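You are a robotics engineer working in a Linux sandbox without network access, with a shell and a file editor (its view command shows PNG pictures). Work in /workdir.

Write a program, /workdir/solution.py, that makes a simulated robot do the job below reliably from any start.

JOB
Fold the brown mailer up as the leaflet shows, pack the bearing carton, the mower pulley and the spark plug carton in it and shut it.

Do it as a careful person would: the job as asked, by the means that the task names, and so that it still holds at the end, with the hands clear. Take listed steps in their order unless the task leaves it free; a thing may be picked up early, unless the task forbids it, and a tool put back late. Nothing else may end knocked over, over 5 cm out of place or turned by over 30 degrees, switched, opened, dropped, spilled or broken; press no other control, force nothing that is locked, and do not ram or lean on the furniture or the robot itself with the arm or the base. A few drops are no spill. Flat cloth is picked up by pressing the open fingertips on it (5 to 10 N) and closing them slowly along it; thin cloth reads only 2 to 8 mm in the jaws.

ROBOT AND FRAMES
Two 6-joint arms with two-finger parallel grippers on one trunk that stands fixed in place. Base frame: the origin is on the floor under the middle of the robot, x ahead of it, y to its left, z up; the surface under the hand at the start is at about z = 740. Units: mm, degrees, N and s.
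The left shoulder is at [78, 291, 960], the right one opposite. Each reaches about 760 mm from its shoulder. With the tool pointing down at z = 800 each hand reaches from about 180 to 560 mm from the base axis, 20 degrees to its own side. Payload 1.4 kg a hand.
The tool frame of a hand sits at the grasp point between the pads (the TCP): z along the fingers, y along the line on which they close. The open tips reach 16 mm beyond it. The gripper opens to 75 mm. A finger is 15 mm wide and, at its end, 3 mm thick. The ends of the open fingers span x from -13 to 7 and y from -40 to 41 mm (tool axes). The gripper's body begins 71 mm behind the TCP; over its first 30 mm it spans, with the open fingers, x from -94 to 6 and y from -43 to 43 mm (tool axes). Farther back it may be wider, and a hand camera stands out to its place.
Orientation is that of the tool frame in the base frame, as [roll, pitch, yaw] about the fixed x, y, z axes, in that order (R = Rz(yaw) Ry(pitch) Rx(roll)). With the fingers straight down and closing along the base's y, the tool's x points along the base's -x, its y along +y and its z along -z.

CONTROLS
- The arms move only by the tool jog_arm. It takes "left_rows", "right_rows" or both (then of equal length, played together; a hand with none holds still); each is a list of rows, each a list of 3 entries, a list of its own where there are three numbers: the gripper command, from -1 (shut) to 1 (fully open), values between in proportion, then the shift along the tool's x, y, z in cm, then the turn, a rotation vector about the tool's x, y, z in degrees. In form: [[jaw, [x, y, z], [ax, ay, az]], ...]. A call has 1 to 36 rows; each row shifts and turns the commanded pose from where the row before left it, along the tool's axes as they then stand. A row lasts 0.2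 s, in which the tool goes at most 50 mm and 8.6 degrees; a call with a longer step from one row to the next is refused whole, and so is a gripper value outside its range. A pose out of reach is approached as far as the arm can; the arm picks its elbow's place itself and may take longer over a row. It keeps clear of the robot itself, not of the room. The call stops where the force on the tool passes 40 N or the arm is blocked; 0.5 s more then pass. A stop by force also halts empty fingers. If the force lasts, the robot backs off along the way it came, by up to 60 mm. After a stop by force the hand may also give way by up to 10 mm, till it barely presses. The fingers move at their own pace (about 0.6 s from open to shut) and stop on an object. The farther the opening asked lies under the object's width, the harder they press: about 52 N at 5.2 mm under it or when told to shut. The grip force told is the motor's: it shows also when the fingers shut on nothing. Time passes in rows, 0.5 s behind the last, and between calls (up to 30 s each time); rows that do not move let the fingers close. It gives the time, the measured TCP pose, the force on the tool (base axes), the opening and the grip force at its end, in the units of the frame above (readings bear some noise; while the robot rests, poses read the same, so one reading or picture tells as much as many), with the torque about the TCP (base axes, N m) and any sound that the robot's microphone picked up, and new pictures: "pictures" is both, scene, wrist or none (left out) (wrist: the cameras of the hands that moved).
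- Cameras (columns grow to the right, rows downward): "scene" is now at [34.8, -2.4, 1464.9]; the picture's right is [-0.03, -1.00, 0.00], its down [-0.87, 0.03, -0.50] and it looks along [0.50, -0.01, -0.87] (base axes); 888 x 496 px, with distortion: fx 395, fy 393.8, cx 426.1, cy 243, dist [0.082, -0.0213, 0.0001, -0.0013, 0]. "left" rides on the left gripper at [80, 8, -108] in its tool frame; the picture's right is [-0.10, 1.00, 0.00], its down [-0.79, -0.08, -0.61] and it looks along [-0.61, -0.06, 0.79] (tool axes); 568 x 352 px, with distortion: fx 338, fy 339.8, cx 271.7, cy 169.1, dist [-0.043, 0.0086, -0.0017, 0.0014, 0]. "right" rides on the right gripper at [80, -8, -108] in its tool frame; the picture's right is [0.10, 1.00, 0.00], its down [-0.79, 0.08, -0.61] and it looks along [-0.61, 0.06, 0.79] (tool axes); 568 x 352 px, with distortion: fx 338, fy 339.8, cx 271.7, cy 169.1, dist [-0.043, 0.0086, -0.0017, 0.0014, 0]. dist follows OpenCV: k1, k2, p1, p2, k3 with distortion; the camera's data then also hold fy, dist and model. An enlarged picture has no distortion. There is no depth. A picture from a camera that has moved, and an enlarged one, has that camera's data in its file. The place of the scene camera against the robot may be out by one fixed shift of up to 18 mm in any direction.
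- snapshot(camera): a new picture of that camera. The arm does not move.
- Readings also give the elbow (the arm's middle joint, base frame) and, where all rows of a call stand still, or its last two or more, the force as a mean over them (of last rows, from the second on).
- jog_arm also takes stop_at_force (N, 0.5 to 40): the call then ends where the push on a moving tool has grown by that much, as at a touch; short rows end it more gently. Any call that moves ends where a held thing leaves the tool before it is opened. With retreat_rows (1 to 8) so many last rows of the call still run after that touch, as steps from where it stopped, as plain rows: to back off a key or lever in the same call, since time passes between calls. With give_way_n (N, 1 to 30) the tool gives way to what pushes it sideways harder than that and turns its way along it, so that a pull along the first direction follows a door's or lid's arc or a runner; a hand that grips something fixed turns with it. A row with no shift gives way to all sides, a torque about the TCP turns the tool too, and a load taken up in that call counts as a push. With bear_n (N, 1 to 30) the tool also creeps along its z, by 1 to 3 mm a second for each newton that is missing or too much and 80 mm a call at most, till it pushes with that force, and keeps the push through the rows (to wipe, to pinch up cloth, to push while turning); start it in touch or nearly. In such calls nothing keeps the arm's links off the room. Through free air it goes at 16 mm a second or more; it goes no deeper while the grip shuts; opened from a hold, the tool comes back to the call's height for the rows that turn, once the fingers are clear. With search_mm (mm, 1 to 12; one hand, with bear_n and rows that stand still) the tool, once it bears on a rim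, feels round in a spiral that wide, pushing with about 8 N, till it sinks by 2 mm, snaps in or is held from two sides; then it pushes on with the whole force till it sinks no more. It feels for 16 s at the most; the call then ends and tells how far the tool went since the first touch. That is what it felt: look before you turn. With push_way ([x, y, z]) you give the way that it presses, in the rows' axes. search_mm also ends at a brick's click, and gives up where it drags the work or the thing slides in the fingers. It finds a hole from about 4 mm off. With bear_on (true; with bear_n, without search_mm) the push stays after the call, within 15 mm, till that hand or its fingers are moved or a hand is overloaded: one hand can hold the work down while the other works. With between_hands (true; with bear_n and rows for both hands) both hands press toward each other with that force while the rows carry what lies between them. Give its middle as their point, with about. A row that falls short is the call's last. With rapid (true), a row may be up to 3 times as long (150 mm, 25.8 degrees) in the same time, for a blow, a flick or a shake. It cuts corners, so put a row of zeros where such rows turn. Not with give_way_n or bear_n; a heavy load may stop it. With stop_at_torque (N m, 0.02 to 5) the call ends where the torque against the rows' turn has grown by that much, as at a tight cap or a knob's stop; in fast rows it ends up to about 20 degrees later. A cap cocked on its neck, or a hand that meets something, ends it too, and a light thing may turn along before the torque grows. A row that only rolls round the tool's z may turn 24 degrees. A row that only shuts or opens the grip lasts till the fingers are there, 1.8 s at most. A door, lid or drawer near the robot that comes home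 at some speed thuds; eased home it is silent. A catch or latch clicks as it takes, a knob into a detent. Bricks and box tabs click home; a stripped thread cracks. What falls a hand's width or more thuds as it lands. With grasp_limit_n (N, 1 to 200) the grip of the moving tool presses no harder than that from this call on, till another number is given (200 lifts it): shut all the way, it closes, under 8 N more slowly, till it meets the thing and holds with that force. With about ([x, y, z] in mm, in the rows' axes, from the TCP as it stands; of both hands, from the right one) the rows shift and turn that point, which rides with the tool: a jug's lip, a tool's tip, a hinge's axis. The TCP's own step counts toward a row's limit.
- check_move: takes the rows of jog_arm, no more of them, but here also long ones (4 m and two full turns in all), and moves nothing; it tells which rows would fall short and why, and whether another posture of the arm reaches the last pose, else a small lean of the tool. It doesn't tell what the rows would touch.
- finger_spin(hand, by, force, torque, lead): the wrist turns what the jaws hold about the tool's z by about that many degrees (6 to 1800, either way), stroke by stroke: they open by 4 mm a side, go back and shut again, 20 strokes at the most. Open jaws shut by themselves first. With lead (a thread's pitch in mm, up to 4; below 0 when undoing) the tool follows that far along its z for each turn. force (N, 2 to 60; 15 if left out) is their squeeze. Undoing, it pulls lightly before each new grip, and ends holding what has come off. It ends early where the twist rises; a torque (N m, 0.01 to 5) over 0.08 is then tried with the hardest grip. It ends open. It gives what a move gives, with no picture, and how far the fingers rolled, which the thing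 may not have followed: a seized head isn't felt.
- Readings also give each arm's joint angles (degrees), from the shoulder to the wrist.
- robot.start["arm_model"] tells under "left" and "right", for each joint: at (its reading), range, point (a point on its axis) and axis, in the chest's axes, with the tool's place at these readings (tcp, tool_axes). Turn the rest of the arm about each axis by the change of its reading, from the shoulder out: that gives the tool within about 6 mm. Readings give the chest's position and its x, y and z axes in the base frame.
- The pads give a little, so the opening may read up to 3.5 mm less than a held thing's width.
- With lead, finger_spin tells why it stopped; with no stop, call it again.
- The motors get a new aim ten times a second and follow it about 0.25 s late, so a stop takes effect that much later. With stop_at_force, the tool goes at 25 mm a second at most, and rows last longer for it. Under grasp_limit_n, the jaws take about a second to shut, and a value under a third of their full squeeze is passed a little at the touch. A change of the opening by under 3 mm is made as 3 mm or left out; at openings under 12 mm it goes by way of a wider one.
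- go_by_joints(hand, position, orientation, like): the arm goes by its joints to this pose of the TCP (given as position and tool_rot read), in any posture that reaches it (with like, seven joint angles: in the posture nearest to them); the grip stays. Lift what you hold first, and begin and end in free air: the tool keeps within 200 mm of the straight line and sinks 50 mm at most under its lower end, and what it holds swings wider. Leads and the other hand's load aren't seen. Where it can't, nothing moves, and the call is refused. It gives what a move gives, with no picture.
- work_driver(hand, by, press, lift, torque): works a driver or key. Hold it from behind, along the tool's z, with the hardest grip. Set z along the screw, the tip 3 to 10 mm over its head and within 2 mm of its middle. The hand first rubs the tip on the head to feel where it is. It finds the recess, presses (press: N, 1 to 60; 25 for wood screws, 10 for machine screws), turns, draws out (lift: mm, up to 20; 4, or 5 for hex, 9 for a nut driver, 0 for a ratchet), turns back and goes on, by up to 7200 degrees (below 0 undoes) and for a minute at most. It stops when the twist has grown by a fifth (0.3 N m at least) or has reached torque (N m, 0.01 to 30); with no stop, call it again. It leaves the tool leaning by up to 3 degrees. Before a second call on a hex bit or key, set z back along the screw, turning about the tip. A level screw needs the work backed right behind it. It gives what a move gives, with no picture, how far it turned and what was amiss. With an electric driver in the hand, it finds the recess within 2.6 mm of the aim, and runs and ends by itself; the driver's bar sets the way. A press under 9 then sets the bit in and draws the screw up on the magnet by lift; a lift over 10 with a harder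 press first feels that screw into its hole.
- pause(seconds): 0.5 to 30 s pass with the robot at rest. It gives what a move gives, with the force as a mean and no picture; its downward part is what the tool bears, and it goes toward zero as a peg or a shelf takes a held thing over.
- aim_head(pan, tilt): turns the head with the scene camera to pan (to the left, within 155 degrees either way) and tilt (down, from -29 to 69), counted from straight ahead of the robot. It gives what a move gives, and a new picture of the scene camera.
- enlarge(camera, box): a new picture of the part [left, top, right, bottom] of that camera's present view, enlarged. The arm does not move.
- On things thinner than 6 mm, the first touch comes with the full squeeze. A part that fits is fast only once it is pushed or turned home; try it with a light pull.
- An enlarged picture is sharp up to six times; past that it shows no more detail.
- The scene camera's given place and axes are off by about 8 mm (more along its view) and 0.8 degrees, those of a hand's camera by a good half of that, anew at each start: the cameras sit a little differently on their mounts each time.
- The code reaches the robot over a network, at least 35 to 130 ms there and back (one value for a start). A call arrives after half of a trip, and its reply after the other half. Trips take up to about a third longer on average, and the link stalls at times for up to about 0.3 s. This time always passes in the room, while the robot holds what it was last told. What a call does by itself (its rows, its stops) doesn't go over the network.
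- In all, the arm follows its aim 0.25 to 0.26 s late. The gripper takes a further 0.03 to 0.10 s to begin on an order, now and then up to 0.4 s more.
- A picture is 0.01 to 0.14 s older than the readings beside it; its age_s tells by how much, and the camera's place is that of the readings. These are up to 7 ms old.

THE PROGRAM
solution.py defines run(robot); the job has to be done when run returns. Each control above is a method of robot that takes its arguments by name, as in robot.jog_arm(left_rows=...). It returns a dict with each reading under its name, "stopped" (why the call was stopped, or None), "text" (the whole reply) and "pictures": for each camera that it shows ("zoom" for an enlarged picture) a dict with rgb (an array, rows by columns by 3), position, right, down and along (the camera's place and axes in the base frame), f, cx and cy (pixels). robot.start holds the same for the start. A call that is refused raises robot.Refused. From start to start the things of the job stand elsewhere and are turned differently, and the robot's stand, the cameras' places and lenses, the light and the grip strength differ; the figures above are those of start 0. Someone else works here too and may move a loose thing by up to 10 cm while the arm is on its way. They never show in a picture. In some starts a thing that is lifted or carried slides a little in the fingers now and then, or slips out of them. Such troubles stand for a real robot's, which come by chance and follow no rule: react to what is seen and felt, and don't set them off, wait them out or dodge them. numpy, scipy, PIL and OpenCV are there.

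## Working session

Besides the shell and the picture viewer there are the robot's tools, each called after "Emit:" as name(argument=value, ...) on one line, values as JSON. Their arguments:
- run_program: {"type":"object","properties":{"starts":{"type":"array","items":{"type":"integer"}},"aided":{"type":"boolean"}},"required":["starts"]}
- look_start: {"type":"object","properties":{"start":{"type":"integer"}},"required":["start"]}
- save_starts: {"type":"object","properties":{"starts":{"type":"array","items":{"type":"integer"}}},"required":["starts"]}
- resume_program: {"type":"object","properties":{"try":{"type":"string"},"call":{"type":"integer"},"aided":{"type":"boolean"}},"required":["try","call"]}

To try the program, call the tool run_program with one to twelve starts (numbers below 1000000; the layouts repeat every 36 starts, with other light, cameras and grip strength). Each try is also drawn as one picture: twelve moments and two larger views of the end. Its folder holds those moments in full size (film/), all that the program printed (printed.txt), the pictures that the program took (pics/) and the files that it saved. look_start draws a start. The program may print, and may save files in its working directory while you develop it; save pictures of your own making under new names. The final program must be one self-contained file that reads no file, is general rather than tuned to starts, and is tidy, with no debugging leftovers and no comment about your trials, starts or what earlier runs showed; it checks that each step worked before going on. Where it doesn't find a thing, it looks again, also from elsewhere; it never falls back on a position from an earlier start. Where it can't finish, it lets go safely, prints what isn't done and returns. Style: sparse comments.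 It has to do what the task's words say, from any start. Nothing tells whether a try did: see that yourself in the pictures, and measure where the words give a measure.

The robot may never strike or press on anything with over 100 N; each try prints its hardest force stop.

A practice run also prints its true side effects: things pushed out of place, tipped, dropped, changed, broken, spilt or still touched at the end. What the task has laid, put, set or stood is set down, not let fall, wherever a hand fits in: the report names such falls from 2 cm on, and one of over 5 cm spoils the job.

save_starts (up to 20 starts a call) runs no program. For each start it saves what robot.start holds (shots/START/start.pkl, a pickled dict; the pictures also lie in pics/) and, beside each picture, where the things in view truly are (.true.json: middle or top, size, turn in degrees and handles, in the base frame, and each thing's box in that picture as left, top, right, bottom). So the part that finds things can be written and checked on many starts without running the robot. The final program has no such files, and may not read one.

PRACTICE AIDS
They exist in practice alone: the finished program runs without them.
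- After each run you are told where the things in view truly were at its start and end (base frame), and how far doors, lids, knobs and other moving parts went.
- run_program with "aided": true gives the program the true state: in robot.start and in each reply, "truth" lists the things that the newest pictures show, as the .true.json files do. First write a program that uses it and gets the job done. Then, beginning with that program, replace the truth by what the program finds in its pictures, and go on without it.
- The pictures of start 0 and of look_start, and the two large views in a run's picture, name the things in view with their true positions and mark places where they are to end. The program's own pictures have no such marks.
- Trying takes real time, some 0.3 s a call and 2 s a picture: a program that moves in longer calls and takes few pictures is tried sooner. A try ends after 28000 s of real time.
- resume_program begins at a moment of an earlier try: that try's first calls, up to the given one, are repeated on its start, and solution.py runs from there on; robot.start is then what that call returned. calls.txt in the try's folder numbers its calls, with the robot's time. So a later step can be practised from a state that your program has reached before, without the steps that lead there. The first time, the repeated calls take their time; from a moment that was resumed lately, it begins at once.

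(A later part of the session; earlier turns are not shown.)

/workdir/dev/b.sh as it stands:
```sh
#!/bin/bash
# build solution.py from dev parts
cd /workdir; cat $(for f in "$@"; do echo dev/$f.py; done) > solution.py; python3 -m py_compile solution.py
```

Emit:
resume_program(try="057_start1", call=92, aided=true)

```text
start 1: the program ran to its end; ended at 144 s after 22 calls; force stops 0; side effects: none; picture: runs/058_start1/film.png
truly, at the start (base frame, mm): brown mailer middle [429.0, 109.0, 741.0], turned 107.0 degrees; bearing carton middle [343.0, 512.0, 748.0], turned -20.0 degrees; brown mailer inside top [425.0, 108.0, 743.0], turned 107.0 degrees; mower pulley middle [234.0, -258.0, 748.0], turned 72.0 degrees; spark plug carton middle [298.0, 371.0, 749.0], turned 16.0 degrees; brown mailer right inner wall middle [365.0, 314.0, 741.0], turned to 0.0 degrees (shut 90.0, open 0.0); brown mailer right wall top middle [376.0, 280.0, 741.0], turned to 0.0 degrees (shut 90.0, open 0.0); brown mailer right outer wall middle [387.0, 244.0, 741.0], turned to 0.0 degrees (shut 90.0, open 0.0); brown mailer right back ear middle [294.0, 208.0, 741.0], turned to 0.0 degrees (shut 90.0, open 0.0); brown mailer right front ear middle [483.0, 267.0, 741.0], turned to -0.0 degrees (shut 90.0, open 0.0); brown mailer right lid wing middle [202.0, 166.0, 741.0], turned to 0.0 degrees (shut 90.0, open 0.0); brown mailer back wall middle [333.0, 79.0, 741.0], turned to -0.0 degrees (shut 90.0, open 0.0); brown mailer left lid wing middle [274.0, -67.0, 741.0], turned to 0.0 degrees (shut 90.0, open 0.0); brown mailer front wall middle [524.0, 138.0, 741.0], turned to 0.0 degrees (shut 90.0, open 0.0); brown mailer lid middle [239.0, 50.0, 741.0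], turned to -0.0 degrees (shut 90.0, open 0.0); brown mailer left back ear middle [374.0, -49.0, 741.0], turned to 0.0 degrees (shut 90.0, open 0.0)
truly, at the end (base frame, mm): brown mailer middle [362.0, 13.0, 742.0], turned -93.0 degrees; bearing carton middle [343.0, 512.0, 748.0], turned -20.0 degrees; brown mailer inside top [366.0, 13.0, 743.0], turned -93.0 degrees; spark plug carton middle [470.0, 468.0, 749.0], turned 21.0 degrees; brown mailer right back ear middle [455.0, -126.0, 745.0], turned to 7.3 degrees (shut 90.0, open 0.0); brown mailer left back ear middle [467.0, 143.0, 745.0], turned to 7.1 degrees (shut 90.0, open 0.0); brown mailer right outer wall middle [356.0, -129.0, 742.0], turned to 0.0 degrees (shut 90.0, open 0.0); brown mailer left outer wall middle [369.0, 155.0, 742.0], turned to 0.0 degrees (shut 90.0, open 0.0); brown mailer right wall top middle [355.0, -166.0, 742.0], turned to -0.0 degrees (shut 90.0, open 0.0); brown mailer left wall top middle [370.0, 192.0, 742.0], turned to -0.0 degrees (shut 90.0, open 0.0); brown mailer right inner wall middle [353.0, -202.0, 742.0], turned to 0.0 degrees (shut 90.0, open 0.0); brown mailer left lid wing middle [567.0, 126.0, 742.0], turned to 0.0 degrees (shut 90.0, open 0.0); brown mailer right lid wing middle [557.0, -118.0, 742.0], turned to 0.0 degrees (shut 90.0, open 0.0); brown mailer left inner wall middle [372.0, 228.0, 742.0], turned to 0.0 degrees (shut 90.0, open 0.0); brown mailer back wall middle [462.0, 9.0, 742.0], turned to -0.0 degrees (shut 90.0, open 0.0); brown mailer lid middle [561.0, 4.0, 741.0], turned to 0.0 degrees (shut 90.0, open 0.0)
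truly, parts that move: brown mailer right inner wall turns from 90 (shut) to 0 (open) degrees: 0 at the start, 0 to 0 on the way, 0 at the end; brown mailer right wall top turns from 90 (shut) to 0 (open) degrees: 0 at the start, 0 to 0 on the way, -0 at the end; brown mailer right outer wall turns from 90 (shut) to 0 (open) degrees: 0 at the start, 0 to 0 on the way, 0 at the end; brown mailer right back ear turns from 90 (shut) to 0 (open) degrees: 0 at the start, 0 to 20.5 on the way, 7.3 at the end; brown mailer right front ear turns from 90 (shut) to 0 (open) degrees: -0 at the start, -0 to -0 on the way, 0 at the end; brown mailer right lid wing turns from 90 (shut) to 0 (open) degrees: 0 at the start, 0 to 0 on the way, 0 at the end; brown mailer back wall turns from 90 (shut) to 0 (open) degrees: -0 at the start, -0 to -0 on the way, -0 at the end; brown mailer left lid wing turns from 90 (shut) to 0 (open) degrees: 0 at the start, -0.1 to 0 on the way, 0 at the end
  saw 361,5,-92 e-1,0,0 0.99
down #100 133s (1,0,1,0/0)
     -182,93,-3 F0,-1,0 180,93,-1 F-5,-1,5
push #102 135s (-1,0,1,0/0)
     -163,94,-4 F-1,7,0 160,92,0 F-8,-9,1
5 #104 136s (-2,0,0,-1/0) lbe=6 rbe=3
     -163,94,3 F1,7,-1 160,90,4 F0,-9,-1
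15 #106 137s (-2,-1,1,-1/0) lbe=14 rbe=11
     -162,95,12 F4,6,-2 159,90,12 F0,-8,0
25 #108 138s (-2,-1,0,-1/0) lbe=22 rbe=20
     -159,94,19 F0,7,1 156,90,22 F0,-7,1
40 #110 140s (-5,-1,1,-1/0) lbe=7 rbe=7
     -120,87,30 F0,-1,0 119,84,32 F-2,-1,0
55 #112 141s (-5,-1,1,-1/0)
     -112,92,37 F-7,3,0 108,89,40 F-2,-1,-1
set #114 144s (-5,-1,1,-1/0)
```

Emit:
resume_program(try="057_start6", call=62, aided=true)

```text
start 6: the program ran to its end; ended at 94 s after 22 calls; force stops 0; side effects: none; picture: runs/059_start6/film.png
truly, at the start (base frame, mm): brown mailer middle [278.0, -77.0, 741.0], turned -84.0 degrees; bearing carton middle [355.0, 356.0, 748.0], turned 123.0 degrees; brown mailer inside top [282.0, -76.0, 743.0], turned -84.0 degrees; mower pulley middle [202.0, -427.0, 748.0], turned -24.0 degrees; spark plug carton middle [456.0, 193.0, 749.0], turned -27.0 degrees; brown mailer right back ear middle [389.0, -202.0, 741.0], turned to 0.0 degrees (shut 90.0, open 0.0); brown mailer right outer wall middle [292.0, -218.0, 741.0], turned to 0.0 degrees (shut 90.0, open 0.0); brown mailer right wall top middle [295.0, -255.0, 741.0], turned to 0.0 degrees (shut 90.0, open 0.0); brown mailer right inner wall middle [299.0, -291.0, 741.0], turned to 0.0 degrees (shut 90.0, open 0.0); brown mailer left outer wall middle [264.0, 65.0, 741.0], turned to 0.0 degrees (shut 90.0, open 0.0); brown mailer back wall middle [378.0, -67.0, 741.0], turned to -0.0 degrees (shut 90.0, open 0.0); brown mailer left wall top middle [261.0, 101.0, 741.0], turned to 0.0 degrees (shut 90.0, open 0.0); brown mailer right lid wing middle [488.0, -179.0, 741.0], turned to 0.0 degrees (shut 90.0, open 0.0); brown mailer left inner wall middle [257.0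, 137.0, 741.0], turned to 0.0 degrees (shut 90.0, open 0.0); brown mailer left front ear middle [167.0, 48.0, 741.0], turned to -0.0 degrees (shut 90.0, open 0.0); brown mailer left back ear middle [363.0, 67.0, 741.0], turned to 0.0 degrees (shut 90.0, open 0.0)
truly, at the end (base frame, mm): brown mailer middle [289.0, -15.0, 742.0], turned -89.0 degrees; bearing carton middle [348.0, 471.0, 748.0], turned 143.0 degrees; brown mailer inside top [293.0, -15.0, 743.0], turned -89.0 degrees; spark plug carton middle [489.0, 472.0, 749.0], turned 11.0 degrees; brown mailer right back ear middle [391.0, -146.0, 751.0], turned to 17.8 degrees (shut 90.0, open 0.0); brown mailer left back ear middle [384.0, 121.0, 751.0], turned to 18.4 degrees (shut 90.0, open 0.0); brown mailer left outer wall middle [286.0, 127.0, 742.0], turned to 0.0 degrees (shut 90.0, open 0.0); brown mailer right outer wall middle [293.0, -157.0, 742.0], turned to 0.0 degrees (shut 90.0, open 0.0); brown mailer left wall top middle [285.0, 164.0, 742.0], turned to -0.0 degrees (shut 90.0, open 0.0); brown mailer right wall top middle [294.0, -194.0, 742.0], turned to -0.0 degrees (shut 90.0, open 0.0); brown mailer right lid wing middle [492.0, -132.0, 742.0], turned to 0.0 degrees (shut 90.0, open 0.0); brown mailer left lid wing middle [486.0, 112.0, 742.0], turned to 0.0 degrees (shut 90.0, open 0.0); brown mailer left inner wall middle [284.0, 200.0, 742.0], turned to 0.0 degrees (shut 90.0, open 0.0); brown mailer right inner wall middle [295.0, -230.0, 742.0], turned to 0.0 degrees (shut 90.0, open 0.0); brown mailer back wall middle [389.0, -12.0, 742.0], turned to -0.0 degrees (shut 90.0, open 0.0); brown mailer lid middle [488.0, -10.0, 742.0], turned to 0.0 degrees (shut 90.0, open 0.0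)
truly, parts that move: brown mailer right back ear turns from 90 (shut) to 0 (open) degrees: 0 at the start, 0 to 42.7 on the way, 17.8 at the end; brown mailer right outer wall turns from 90 (shut) to 0 (open) degrees: 0 at the start, 0 to 0 on the way, 0 at the end; brown mailer right wall top turns from 90 (shut) to 0 (open) degrees: 0 at the start, 0 to 0 on the way, -0 at the end; brown mailer right inner wall turns from 90 (shut) to 0 (open) degrees: 0 at the start, 0 to 0 on the way, 0 at the end; brown mailer left outer wall turns from 90 (shut) to 0 (open) degrees: 0 at the start, 0 to 0 on the way, 0 at the end; brown mailer back wall turns from 90 (shut) to 0 (open) degrees: -0 at the start, -0 to -0 on the way, -0 at the end; brown mailer left wall top turns from 90 (shut) to 0 (open) degrees: 0 at the start, 0 to 0 on the way, -0 at the end; brown mailer right lid wing turns from 90 (shut) to 0 (open) degrees: 0 at the start, 0 to 0 on the way, 0 at the end
  saw 285,-18,-89 e0,-1,0 0.96
down #70 82s (0,1,1,0/0)
     -181,93,-2 F-2,2,6 181,94,-2 F-3,-1,5
push #72 85s (0,1,1,0/0)
     -161,93,-1 F-4,13,2 161,93,-1 F0,-12,4
5 #74 86s (0,2,1,0/0) rbe=3
     -161,95,3 F-4,11,0 161,93,2 F0,-11,-2
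15 #76 88s (0,2,0,0/0) lbe=10 rbe=11
     -161,95,10 F0,11,0 160,94,11 F0,-10,-1
25 #78 88s (0,2,0,0/0) lbe=19 rbe=18
     -158,95,20 F0,11,0 158,94,18 F1,-10,2
40 #80 90s (0,2,1,0/0) lbe=30 rbe=31
     -154,94,30 F1,9,3 154,94,30 F1,-9,3
55 #82 91s (0,2,1,0/0) lbe=44 rbe=43
     -145,94,42 F-1,8,5 146,94,40 F-1,-8,5
set #84 94s (-1,-1,1,-1/0) lbe=18 rbe=18
```

Emit:
resume_program(try="057_start12", call=88, aided=true)

```text
start 12: the program ran to its end; ended at 166 s after 32 calls; force stops 2, the hardest at 40 N; side effects: none; picture: runs/060_start12/film.png
truly, at the start (base frame, mm): brown mailer middle [451.0, -38.0, 741.0], turned -122.0 degrees; bearing carton middle [418.0, 362.0, 748.0], turned -17.0 degrees; brown mailer inside top [454.0, -40.0, 743.0], turned -122.0 degrees; mower pulley middle [528.0, -384.0, 748.0], turned -104.0 degrees; spark plug carton middle [711.0, 186.0, 749.0], turned 78.0 degrees; brown mailer right outer wall middle [376.0, -159.0, 741.0], turned to 0.0 degrees (shut 90.0, open 0.0); brown mailer right wall top middle [357.0, -190.0, 741.0], turned to 0.0 degrees (shut 90.0, open 0.0); brown mailer right inner wall middle [338.0, -221.0, 741.0], turned to 0.0 degrees (shut 90.0, open 0.0); brown mailer right front ear middle [296.0, -101.0, 741.0], turned to -0.0 degrees (shut 90.0, open 0.0); brown mailer right back ear middle [464.0, -205.0, 741.0], turned to 0.0 degrees (shut 90.0, open 0.0); brown mailer front wall middle [366.0, 15.0, 741.0], turned to 0.0 degrees (shut 90.0, open 0.0); brown mailer back wall middle [536.0, -91.0, 741.0], turned to -0.0 degrees (shut 90.0, open 0.0); brown mailer right lid wing middle [556.0, -247.0, 741.0], turned to 0.0 degrees (shut 90.0, open 0.0); brown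 mailer left front ear middle [438.0, 129.0, 741.0], turned to -0.0 degrees (shut 90.0, open 0.0); brown mailer lid middle [620.0, -142.0, 741.0], turned to -0.0 degrees (shut 90.0, open 0.0); brown mailer left outer wall middle [526.0, 83.0, 741.0], turned to 0.0 degrees (shut 90.0, open 0.0)
truly, at the end (base frame, mm): brown mailer middle [402.0, -16.0, 742.0], turned -108.0 degrees; bearing carton middle [416.0, 459.0, 748.0], turned -3.0 degrees; brown mailer inside top [406.0, -17.0, 743.0], turned -108.0 degrees; mower pulley middle [521.0, -472.0, 748.0], turned -112.0 degrees; spark plug carton middle [703.0, 199.0, 749.0], turned 79.0 degrees; brown mailer left inner wall middle [470.0, 188.0, 742.0], turned to 0.0 degrees (shut 90.0, open 0.0); brown mailer right inner wall middle [334.0, -220.0, 742.0], turned to 0.1 degrees (shut 90.0, open 0.0); brown mailer left wall top middle [459.0, 154.0, 742.0], turned to -0.0 degrees (shut 90.0, open 0.0); brown mailer right wall top middle [345.0, -185.0, 742.0], turned to -0.1 degrees (shut 90.0, open 0.0); brown mailer left outer wall middle [447.0, 119.0, 742.0], turned to 0.0 degrees (shut 90.0, open 0.0); brown mailer right outer wall middle [357.0, -150.0, 742.0], turned to 0.0 degrees (shut 90.0, open 0.0); brown mailer left front ear middle [351.0, 144.0, 742.0], turned to 0.0 degrees (shut 90.0, open 0.0); brown mailer right back ear middle [453.0, -175.0, 742.0], turned to 0.0 degrees (shut 90.0, open 0.0); brown mailer right front ear middle [266.0, -112.0, 742.0], turned to 0.0 degrees (shut 90.0, open 0.0); brown mailer left back ear middle [538.0, 81.0, 742.0], turned to 0.0 degrees (shut 90.0, open 0.0); brown mailer right lid wing middle [553.0, -195.0, 742.0], turned to 0.0 degrees (shut 90.0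, open 0.0)
truly, parts that move: brown mailer right outer wall turns from 90 (shut) to 0 (open) degrees: 0 at the start, 0 to 0 on the way, 0 at the end; brown mailer right wall top turns from 90 (shut) to 0 (open) degrees: 0 at the start, -0.1 to 0 on the way, -0.1 at the end; brown mailer right inner wall turns from 90 (shut) to 0 (open) degrees: 0 at the start, 0 to 0.1 on the way, 0.1 at the end; brown mailer right front ear turns from 90 (shut) to 0 (open) degrees: -0 at the start, -0 to -0 on the way, 0 at the end; brown mailer right back ear turns from 90 (shut) to 0 (open) degrees: 0 at the start, 0 to 0 on the way, 0 at the end; brown mailer front wall turns from 90 (shut) to 0 (open) degrees: 0 at the start, 0 to 0 on the way, 0 at the end; brown mailer back wall turns from 90 (shut) to 0 (open) degrees: -0 at the start, -0 to -0 on the way, -0 at the end; brown mailer right lid wing turns from 90 (shut) to 0 (open) degrees: 0 at the start, 0 to 0 on the way, 0 at the end
  saw 453,-31,-121 e0,0,0 0.93
press #96 137s (0,0,1,0/0) L[-212,25,2 e-11,42,46 w0] R[217,-2,2 e-4,4,9 w0]
[1.4, -0.5, 7.5]
d #98 138s (0,-6,1,2/0) L[-212,9,2 e-15,67,50 w0] R[217,-2,2 e-4,3,9 w0]
[7.4, -3.5, 4.3]
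d #100 139s (1,-13,1,3/0) L[-208,-12,1 e-14,65,44 w0] R[217,-2,2 e-4,3,9 w0]
[2.4, -1.0, 6.5]
d #102 140s (3,-22,1,6/0) L[-205,-34,2 e-12,62,39 w0] R[218,-3,2 e-3,3,9 w0]
[-0.2, 1.0, 6.7]
d #104 141s (4,-28,1,7/0) L[-201,-52,2 e-12,62,35 w0] R[218,-3,2 e-3,3,9 w0]
[6.8, -5.0, 6.1]
  saw 426,-19,-113 e0,0,-1 0.89
press #111 151s (0,0,1,1/0) L[-215,27,0 e-9,63,50 w0] R[216,-1,2 e-8,9,16 w0]
[-0.9, 1.1, 13.1]
 >> stopped in row 5 (left hand): the arm was blocked (hand on something outside)
d #113 154s (1,-3,1,2/0) L[-217,29,7 e-2,6,0 w0] R[217,-3,3 e1,0,-1 w0]
[0.9, 0.4, -1.3]
 >> stopped in row 12 (left hand): the arm was blocked (hand on something outside)
d #115 157s (1,-9,1,3/0) L[-216,9,6 e-2,6,0 w0] R[217,-3,4 e1,0,-1 w0]
[-0.1, -0.1, 0.4]
 >> stopped in row 11 (left hand): the arm was blocked (hand on something outside)
d #117 160s (1,-14,1,4/0) L[-214,-18,5 e-2,6,0 w0] R[218,-5,3 e1,0,-1 w0]
[-0.1, 0.4, -0.2]
d #119 163s (1,-19,1,5/0) L[-212,-48,-1 e-6,92,32 w0] R[218,-5,1 e-6,6,15 w0]
[9.0, -4.2, 12.1]
```

```bash
cd /workdir; ls src src/old dev; cat src/b.sh
```

```text
dev:
b.sh
base.py
c1.pkl
c1.py
c2.py
c3.pkl
c3.py
c4.py
c5.py
c6.py
cl.py
clear.py
e1.py
e10.py
e11.py
e12.py
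e13.py
e14.py
e15.py
e2.py
e3.py
e4.py
e5.py
e6.py
e7.py
e8.py
e9.py
i1.py
i2.py
i3.py
k1.py
k2.py
k3.py
kin.py
lg.py
lib.py
lidp.py
model.py
mont.py
ops.py
ov.py
pr.sh
r.py
res.py
res2.py
st.py
t1.py
t2.py
t3.py
t4.py
t5.py
t6.py
t7.py
t8.py
t9.py
t_cm.py
t_cm2.py
t_rect.py
top.py
x.py

src:
b.sh
card.py
core.py
dbg.py
job.py
m1.py
m2.py
m3.py
old
r.py
see.py

src/old:
core.py
j1.py
j2.py
j3.py
j4.py
j5.py
j6.py
j7.py
r.py
#!/bin/bash
# b.sh [main]  -> debug build with the given main file; b.sh final -> final build
cd /workdir/src
if [ "$1" = final ]; then cat core.py card.py see.py job.py main.py | grep -v '#D$' > ../solution.py
else cat core.py card.py see.py job.py dbg.py $(for f in "${@:-main}"; do echo $f.py; done) > ../solution.py; fi
python3 -m py_compile ../solution.py
```

```bash
cd /workdir; cat src/core.py src/card.py
```

```text
"""Fold the roll-end mailer, pack three things in it and shut it."""
import re

import cv2
import numpy as np
from scipy.optimize import least_squares
from scipy.spatial.transform import Rotation

HANDS = ('left', 'right')
TABLE = 740.0
TIP = np.array([2.0, 0.0, 16.0])


class Failed(Exception):
    pass


# ---------------------------------------------------------------- geometry

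def sind(a):
    return np.sin(np.radians(a))


def cosd(a):
    return np.cos(np.radians(a))


def wrap(a):
    return (a + 180) % 360 - 180


def norm(v):
    return float(np.linalg.norm(v))


def capped(v, limit):
    return v * min(1.0, limit / max(norm(v), 1e-9))


def rotv(v):
    return cv2.Rodrigues(np.radians(np.asarray(v, float)))[0]


def rvec(R):
    return np.degrees(Rotation.from_matrix(R).as_rotvec())


def rx(a):
    return rotv([a, 0, 0])


def ry(a):
    return rotv([0, a, 0])


def rz(a):
    return rotv([0, 0, a])


def pose(p, R=np.eye(3)):
    T = np.eye(4)
    T[:3, :3], T[:3, 3] = R, p
    return T


def inv(T):
    return pose(-T[:3, :3].T @ T[:3, 3], T[:3, :3].T)


def apply(T, p):
    return np.asarray(p, float) @ T[:3, :3].T + T[:3, 3]


def about(p, R):
    return pose(p - R @ np.asarray(p, float), R)


def up(z):
    return pose([0, 0, z])


def back(d):
    return pose([0, 0, -d])


def nudge(x):
    return pose(x[:3], rotv(x[3:6]))


def lerp(A, B, t):
    return pose(A[:3, 3] + t * (B[:3, 3] - A[:3, 3]), A[:3, :3] @ rotv(t * rvec(A[:3, :3].T @ B[:3, :3])))


def gap(A, B):
    return norm(B[:3, 3] - A[:3, 3]), norm(rvec(A[:3, :3].T @ B[:3, :3]))


def on_table(x, y, yaw):
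    return pose([x, y, TABLE], rz(yaw))


def yaw_of(T):
    return float(np.degrees(np.arctan2(T[1, 0], T[0, 0])))


def tool(tip, along, camera, offset=0.0):
    """Tool pose that has its fingertips (or a point beside them) at tip."""
    z = np.asarray(along, float) / norm(along)
    x = camera - z * (z @ camera)
    x /= norm(x)
    R = np.c_[x, np.cross(z, x), z]
    return pose(tip - R @ (TIP + [0, offset, 0]), R)


def sided(hand, T):
    """Poses are written for the right hand and mirrored for the left."""
    return T if hand == 'right' else np.diag([-1.0, 1, 1, 1]) @ T @ np.diag([1.0, -1, 1, 1])


def other(hand):
    return 'left' if hand == 'right' else 'right'


# ---------------------------------------------------------------- arm model

LOW = np.array([-145, -85, 25, -85, 9, -114.0])
HIGH = np.array([170, 115, 172, 85, 171, 114.0])
STIFFNESS = np.radians([80, 80, 80, 10, 10, 10.0]) * 1000
LAG = np.array([1.2, 1.5, 1.5, 3, 3, 3])
FLANGE = np.array([[0, 0, 1], [0, 1, 0], [-1, 0, 0.0]])
FOREARM = np.hypot(245, 60)
HULL = np.array([[x, y, z] for z in (-70, -100) for x in (-94, 6) for y in (-45, 45)]
                + [[100, 0, -102], [100, 0, -134], [-90, 0, -166], [2, 0, -166]], float)


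def forward(hand, q):
    s = 1 if hand == 'left' else -1
    R = rz(-s * q[0])
    p = np.array([60, 300 * s, 960.0]) + R @ [20, 0, 0]
    for turn, link in ((q[1], [0, 0, 264]), (q[2] - 90, [245, 0, 60]), (q[3], [74, 0, 0])):
        R = R @ ry(turn)
        p = p + R @ link
    R = R @ rz(s * (q[4] - 90)) @ rx(-s * q[5])
    return pose(p + R @ [166.3, 0, -44], R @ FLANGE)


def joints(hand, T):
    s = 1 if hand == 'left' else -1
    d = apply(T, [-44, 0, -166.3]) - [60, 300 * s, 960]
    heading = np.degrees(np.arctan2(d[1], d[0]))
    N = rz(-heading) @ T[:3, :3] @ FLANGE.T
    yaw = np.degrees(np.arcsin(np.clip(N[1, 0], -1, 1)))
    pitch = (np.degrees(np.arctan2(-N[2, 0], N[0, 0])) + 120) % 360 - 120
    N = (ry(pitch) @ rz(yaw)).T @ N
    c = rz(-heading) @ d - [20, 0, 0] - ry(pitch) @ [74, 0, 0]
    bend = np.arccos(np.clip((c[0] ** 2 + c[2] ** 2 - 264 ** 2 - FOREARM ** 2) / (528 * FOREARM), -1, 1))
    q1 = np.degrees(np.arctan2(c[0], c[2]) - np.arctan2(FOREARM * np.sin(bend), 264 + FOREARM * np.cos(bend)))
    q2 = np.degrees(bend + np.arctan2(60, 245))
    return np.array([-s * heading, q1, q2, pitch - q1 - q2 + 90, 90 + s * yaw,
                     -s * np.degrees(np.arctan2(N[2, 1], N[1, 1]))])


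def margin(hand, T):
    q = joints(hand, T)
    return float(min((q - LOW).min(), (HIGH - q).min()))


def ease(hand, T):
    """The least of what the joints have left, in degrees, and of the room to chest and table, in mm."""
    x, y, z = apply(T, HULL).T
    return min(margin(hand, T), np.max([x - 165, np.abs(y) - 440, z - 905], 0).min(), z.min() - TABLE - 12)


def sag(q):
    """Degrees by which the gears give under the arm's own weight."""
    wrist = 1.5 * cosd(q[1] + q[2] + q[3] - 90)
    elbow = wrist + 4.9 * cosd(q[1] + q[2] - 104)
    return np.array([0, 0.07 * (elbow + 8.5 * sind(q[1])), 0.09 * elbow, 0.45 * wrist, 0, 0])


def nearest(hand, T, last=None, shift=0.0):
    """Joint angles that come nearest to T within the limits and without a leap from last."""
    q, low, high = joints(hand, T), LOW + shift, HIGH + shift
    if (q > low).all() and (q < high).all() and (last is None or np.abs(q - last).max() < 25):
        return q
    start = np.clip(q if last is None else last, low + 0.1, high - 0.1)

    def miss(q):
        U = forward(hand, q)
        return np.r_[apply(U - T, TIP), 0.8 * rvec(U[:3, :3].T @ T[:3, :3]), 0.15 * (q - start)]
    return least_squares(miss, start, bounds=(low, high), max_nfev=20).x


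def loaded(hand, T, force, at=TIP):
    """The command under which the soft arm stands at T while it exerts force."""
    q = nearest(hand, T)
    U = forward(hand, q)
    lever = np.array([apply(forward(hand, q + d) - U, at) for d in np.eye(6) * 0.01]) * np.degrees(100)
    return forward(hand, q + lever @ force / STIFFNESS) @ inv(U) @ T


# ---------------------------------------------------------------- motion

class Arms:
    """Plays paths of (true pose, opening in mm), allowing for the joints' offsets and lag."""

    def __init__(self, robot):
        self.robot, self.reply = robot, dict(robot.start)
        self.zero = {h: np.zeros(6) for h in HANDS}
        self.trim = {h: np.zeros(6) for h in HANDS}
        self.sent = {h: (self.angles(h), self.reading(h)) for h in HANDS}
        self.jaws = {h: self.width(h) for h in HANDS}
        self.clicks = 0

    def reading(self, hand):
        turn = Rotation.from_euler('xyz', self.reply[hand + '_tool_rot'], degrees=True)
        return pose(self.reply[hand + '_position'], turn.as_matrix())

    def angles(self, hand):
        return np.delete(self.reply[hand + '_joint angles'], 2)

    def width(self, hand):
        return self.reply[hand + '_grip_width']

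    def true(self, hand, q):
        return q + self.zero[hand] + sag(q)

    def pose(self, hand):
        return forward(hand, self.true(hand, self.angles(hand)))

    def tip(self, hand):
        return apply(self.pose(hand), TIP)

    def wanted(self, hand):
        return self.true(hand, self.sent[hand][0] - self.trim[hand])

    def aim(self, hand):
        return forward(hand, self.wanted(hand))

    def call(self, name, **args):
        reply = getattr(self.robot, name)(**args)
        self.reply.update(reply)
        self.clicks += sum(line.count('click') for line in reply['text'].split('\n') if line.startswith('heard'))
        return reply

    def wait(self, seconds):
        self.call('pause', seconds=seconds)

    def drive(self, steps, **options):
        """Runs steps of {hand: (joint command, opening)}. Returns False if it could not go all the way."""
        setbacks = 0
        while steps and setbacks < 6:
            batch, passed, last = [], [], {h: self.sent[h][0] for h in HANDS}
            for i, step in enumerate(steps):
                gaps = [gap(forward(h, last[h]), forward(h, q)) for h, (q, _) in step.items()]
                n = int(max(max(d / 44, a / 8) for d, a in gaps)) + 1
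                for k in range(1, n + 1):
                    batch.append({h: (last[h] + (q - last[h]) * k / n, jaws) for h, (q, jaws) in step.items()})
                    passed.append(i + (k == n))
                last.update({h: q for h, (q, _) in step.items()})
                if len(batch) >= 36:
                    break
            batch, sent = batch[:36], [dict(self.sent)]
            rows = {h + '_rows': [] for h in batch[0]}
            for step in batch:
                sent.append({**sent[-1], **{h: (q, forward(h, q)) for h, (q, _) in step.items()}})
                for h, (_, self.jaws[h]) in step.items():
                    D = inv(sent[-2][h][1]) @ sent[-1][h][1]
                    rows[h + '_rows'].append([float(np.clip(self.jaws[h] / 37.5 - 1, -1, 1)),
                                              capped(D[:3, 3] / 10, 4.99).tolist(), capped(rvec(D[:3, :3]), 8.59).tolist()])
            reply = self.call('jog_arm', **rows, **options)
            done, self.sent = len(batch), sent[-1]
            short = re.search(r'can: rows? (\d+)', reply['text'])
            if reply['stopped']:
                held = {h: (self.sent[h][0], self.jaws[h]) for h in HANDS}
                self.sent = {h: (self.angles(h), self.reading(h)) for h in HANDS}
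                row = re.search(r'row (\d+)', reply['stopped'])
                if 'left the tool' not in reply['stopped'] or not row:
                    return False
                done, setbacks = int(row[1]) - 1, setbacks + 1
                steps = [{**held, **step} for step in steps]
            elif short:
                done, setbacks = int(short[1]), setbacks + 1
                self.sent = {h: sent[done - (h + ' hand out of reach' in reply['text'])][h] for h in HANDS}
                done = min(done + 2, len(batch))
            steps = steps[passed[done - 1] if done else 0:]
        return not steps

    def play(self, paths, **options):
        count, steps, last = max(map(len, paths.values())), [], {h: self.wanted(h) for h in paths}
        for i in range(count):
            steps.append({})
            for h, path in paths.items():
                T, jaws = path[min(i, len(path) - 1)]
                q = last[h] = nearest(h, T, last[h], self.zero[h])
                steps[-1][h] = q - self.zero[h] - sag(q - self.zero[h]) + self.trim[h], jaws
        return self.drive(steps, **options)

    def line(self, hand, goals, jaws=None, mm=35, deg=7):
        A, path = self.aim(hand), []
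        for B in goals if isinstance(goals, list) else [goals]:
            d, a = gap(A, B)
            n = int(max(d / mm, a / deg)) + 1
            path += [(lerp(A, B, (i + 1) / n), self.jaws[hand] if jaws is None else jaws) for i in range(n)]
            A = B
        return path

    def move(self, goals, jaws=None, mm=35, deg=7, **options):
        return self.play({h: self.line(h, T, jaws, mm, deg) for h, T in goals.items()}, **options)

    def travel(self, goals, jaws=None, settle=True, **options):
        """Through free air: the tips go straight, the wrist turns the way that its joints allow."""
        paths = {}
        for h, stops in goals.items():
            A, qa, paths[h] = self.aim(h), self.wanted(h), []
            self.trim[h] = np.zeros(6)
            for B in stops if isinstance(stops, list) else [stops]:
                qb = nearest(h, B, None, self.zero[h])
                B = forward(h, qb)
                n = int(max(gap(A, B)[0] / 38, norm((qb - qa)[3:]) / 7.5)) + 1
                for t in np.linspace(0, 1, n + 1)[1:]:
                    R = forward(h, qa + t * (qb - qa))[:3, :3]
                    tip = apply(A + t * (B - A), TIP)
                    paths[h].append((pose(tip - R @ TIP, R), self.jaws[h] if jaws is None else jaws))
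                A, qa = B, qb
        done = self.play(paths, **options)
        if done and settle:
            self.settle(goals)
        return done

    def settle(self, hands):
        """Takes out the lag of hands that rest in free air; later paths keep the correction."""
        for _ in range(2):
            step = {}
            for h in hands:
                if norm(apply(self.aim(h), TIP) - self.tip(h)) > 1.5 or gap(self.aim(h), self.pose(h))[1] > 1.2:
                    q = self.sent[h][0] - self.trim[h]
                    self.trim[h] = np.clip(self.trim[h] + 0.8 * (q - self.angles(h)), -LAG, LAG)
                    step[h] = q + self.trim[h], self.jaws[h]
            if step:
                self.drive([step])

    def grip(self, hands, jaws=0.0, rows=3, **options):
        return self.drive([{h: (self.sent[h][0], jaws) for h in hands}] * rows, **options)


# ---------------------------------------------------------------- the mailer
# Its frame: u to the right, v towards the lid, w up, from the middle of its floor.

def both_sides(half):
    return half + [(-u, v) for u, v in half[::-1]]


def panels():
    """name: (parent, point on the crease, axis of the crease, outline on the flat blank)"""
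    ear = [(105, 70), (163, 70), (167.3, 74.4), (167.3, 115.5), (142, 129.3), (105, 132)]
    wing = [(97, 136.3), (106.5, 137.6), (115, 141.6), (124.6, 148.9), (136.8, 162.4), (147, 177.2),
            (154.6, 191.4), (154.6, 235.5), (97, 256)]
    inner = [(182.1, -64), (247.3, -60.7), (247.3, -50), (250.5, -47), (250.5, -23), (247.3, -20.5),
             (247.3, 20.5), (250.5, 23), (250.5, 47), (247.3, 50), (247.3, 60.7), (182.1, 64)]
    out = {
        'floor': (None, None, None, both_sides([(108.2, -66.5), (108.2, 66.5)])),
        'front': ('floor', (0, -66.5), (-1, 0),
                  both_sides([(3, -122.5), (8, -126), (11, -133.2), (105, -133.2), (105, -66.5)])),
        'back': ('floor', (0, 66.5), (1, 0), both_sides([(105, 66.5), (105, 133.2)])),
        'lid': ('back', (0, 133.2), (1, 0), both_sides([(97, 133.2), (97, 263)])),
        'tuck': ('lid', (0, 263), (1, 0),
                 both_sides([(92.3, 263), (92.3, 301), (90.5, 310), (86, 316.5), (79, 321), (70, 322.7)]))}
    for hand, s in zip(HANDS, (-1, 1)):
        for name, parent, crease, outline in (
                ('front ear', 'front', 105, [(u, -v) for u, v in ear]),
                ('back ear', 'back', 105, ear),
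                ('wing', 'lid', 97, wing),
                ('outer', 'floor', 108.2, [(108.2, -67.5), (175.3, -67.5), (175.3, 67.5), (108.2, 67.5)]),
                ('top', hand + ' outer', 175.3, [(175.3, -64.3), (182.1, -64), (182.1, 64), (175.3, 64.3)]),
                ('inner', hand + ' top', 182.1, inner)):
            out[f'{hand} {name}'] = (parent, (s * crease, 0), (0, -s), [(s * u, v) for u, v in outline])
    return out


PANELS = panels()


def place(name, folds):
    """Takes points of a panel from the flat blank to the folded mailer."""
    parent, point, axis, _ = PANELS[name]
    if parent is None:
        return np.eye(4)
    return place(parent, folds) @ about([*point, 1.5], rotv(np.array([*axis, 0]) * folds.get(name, 0)))
```

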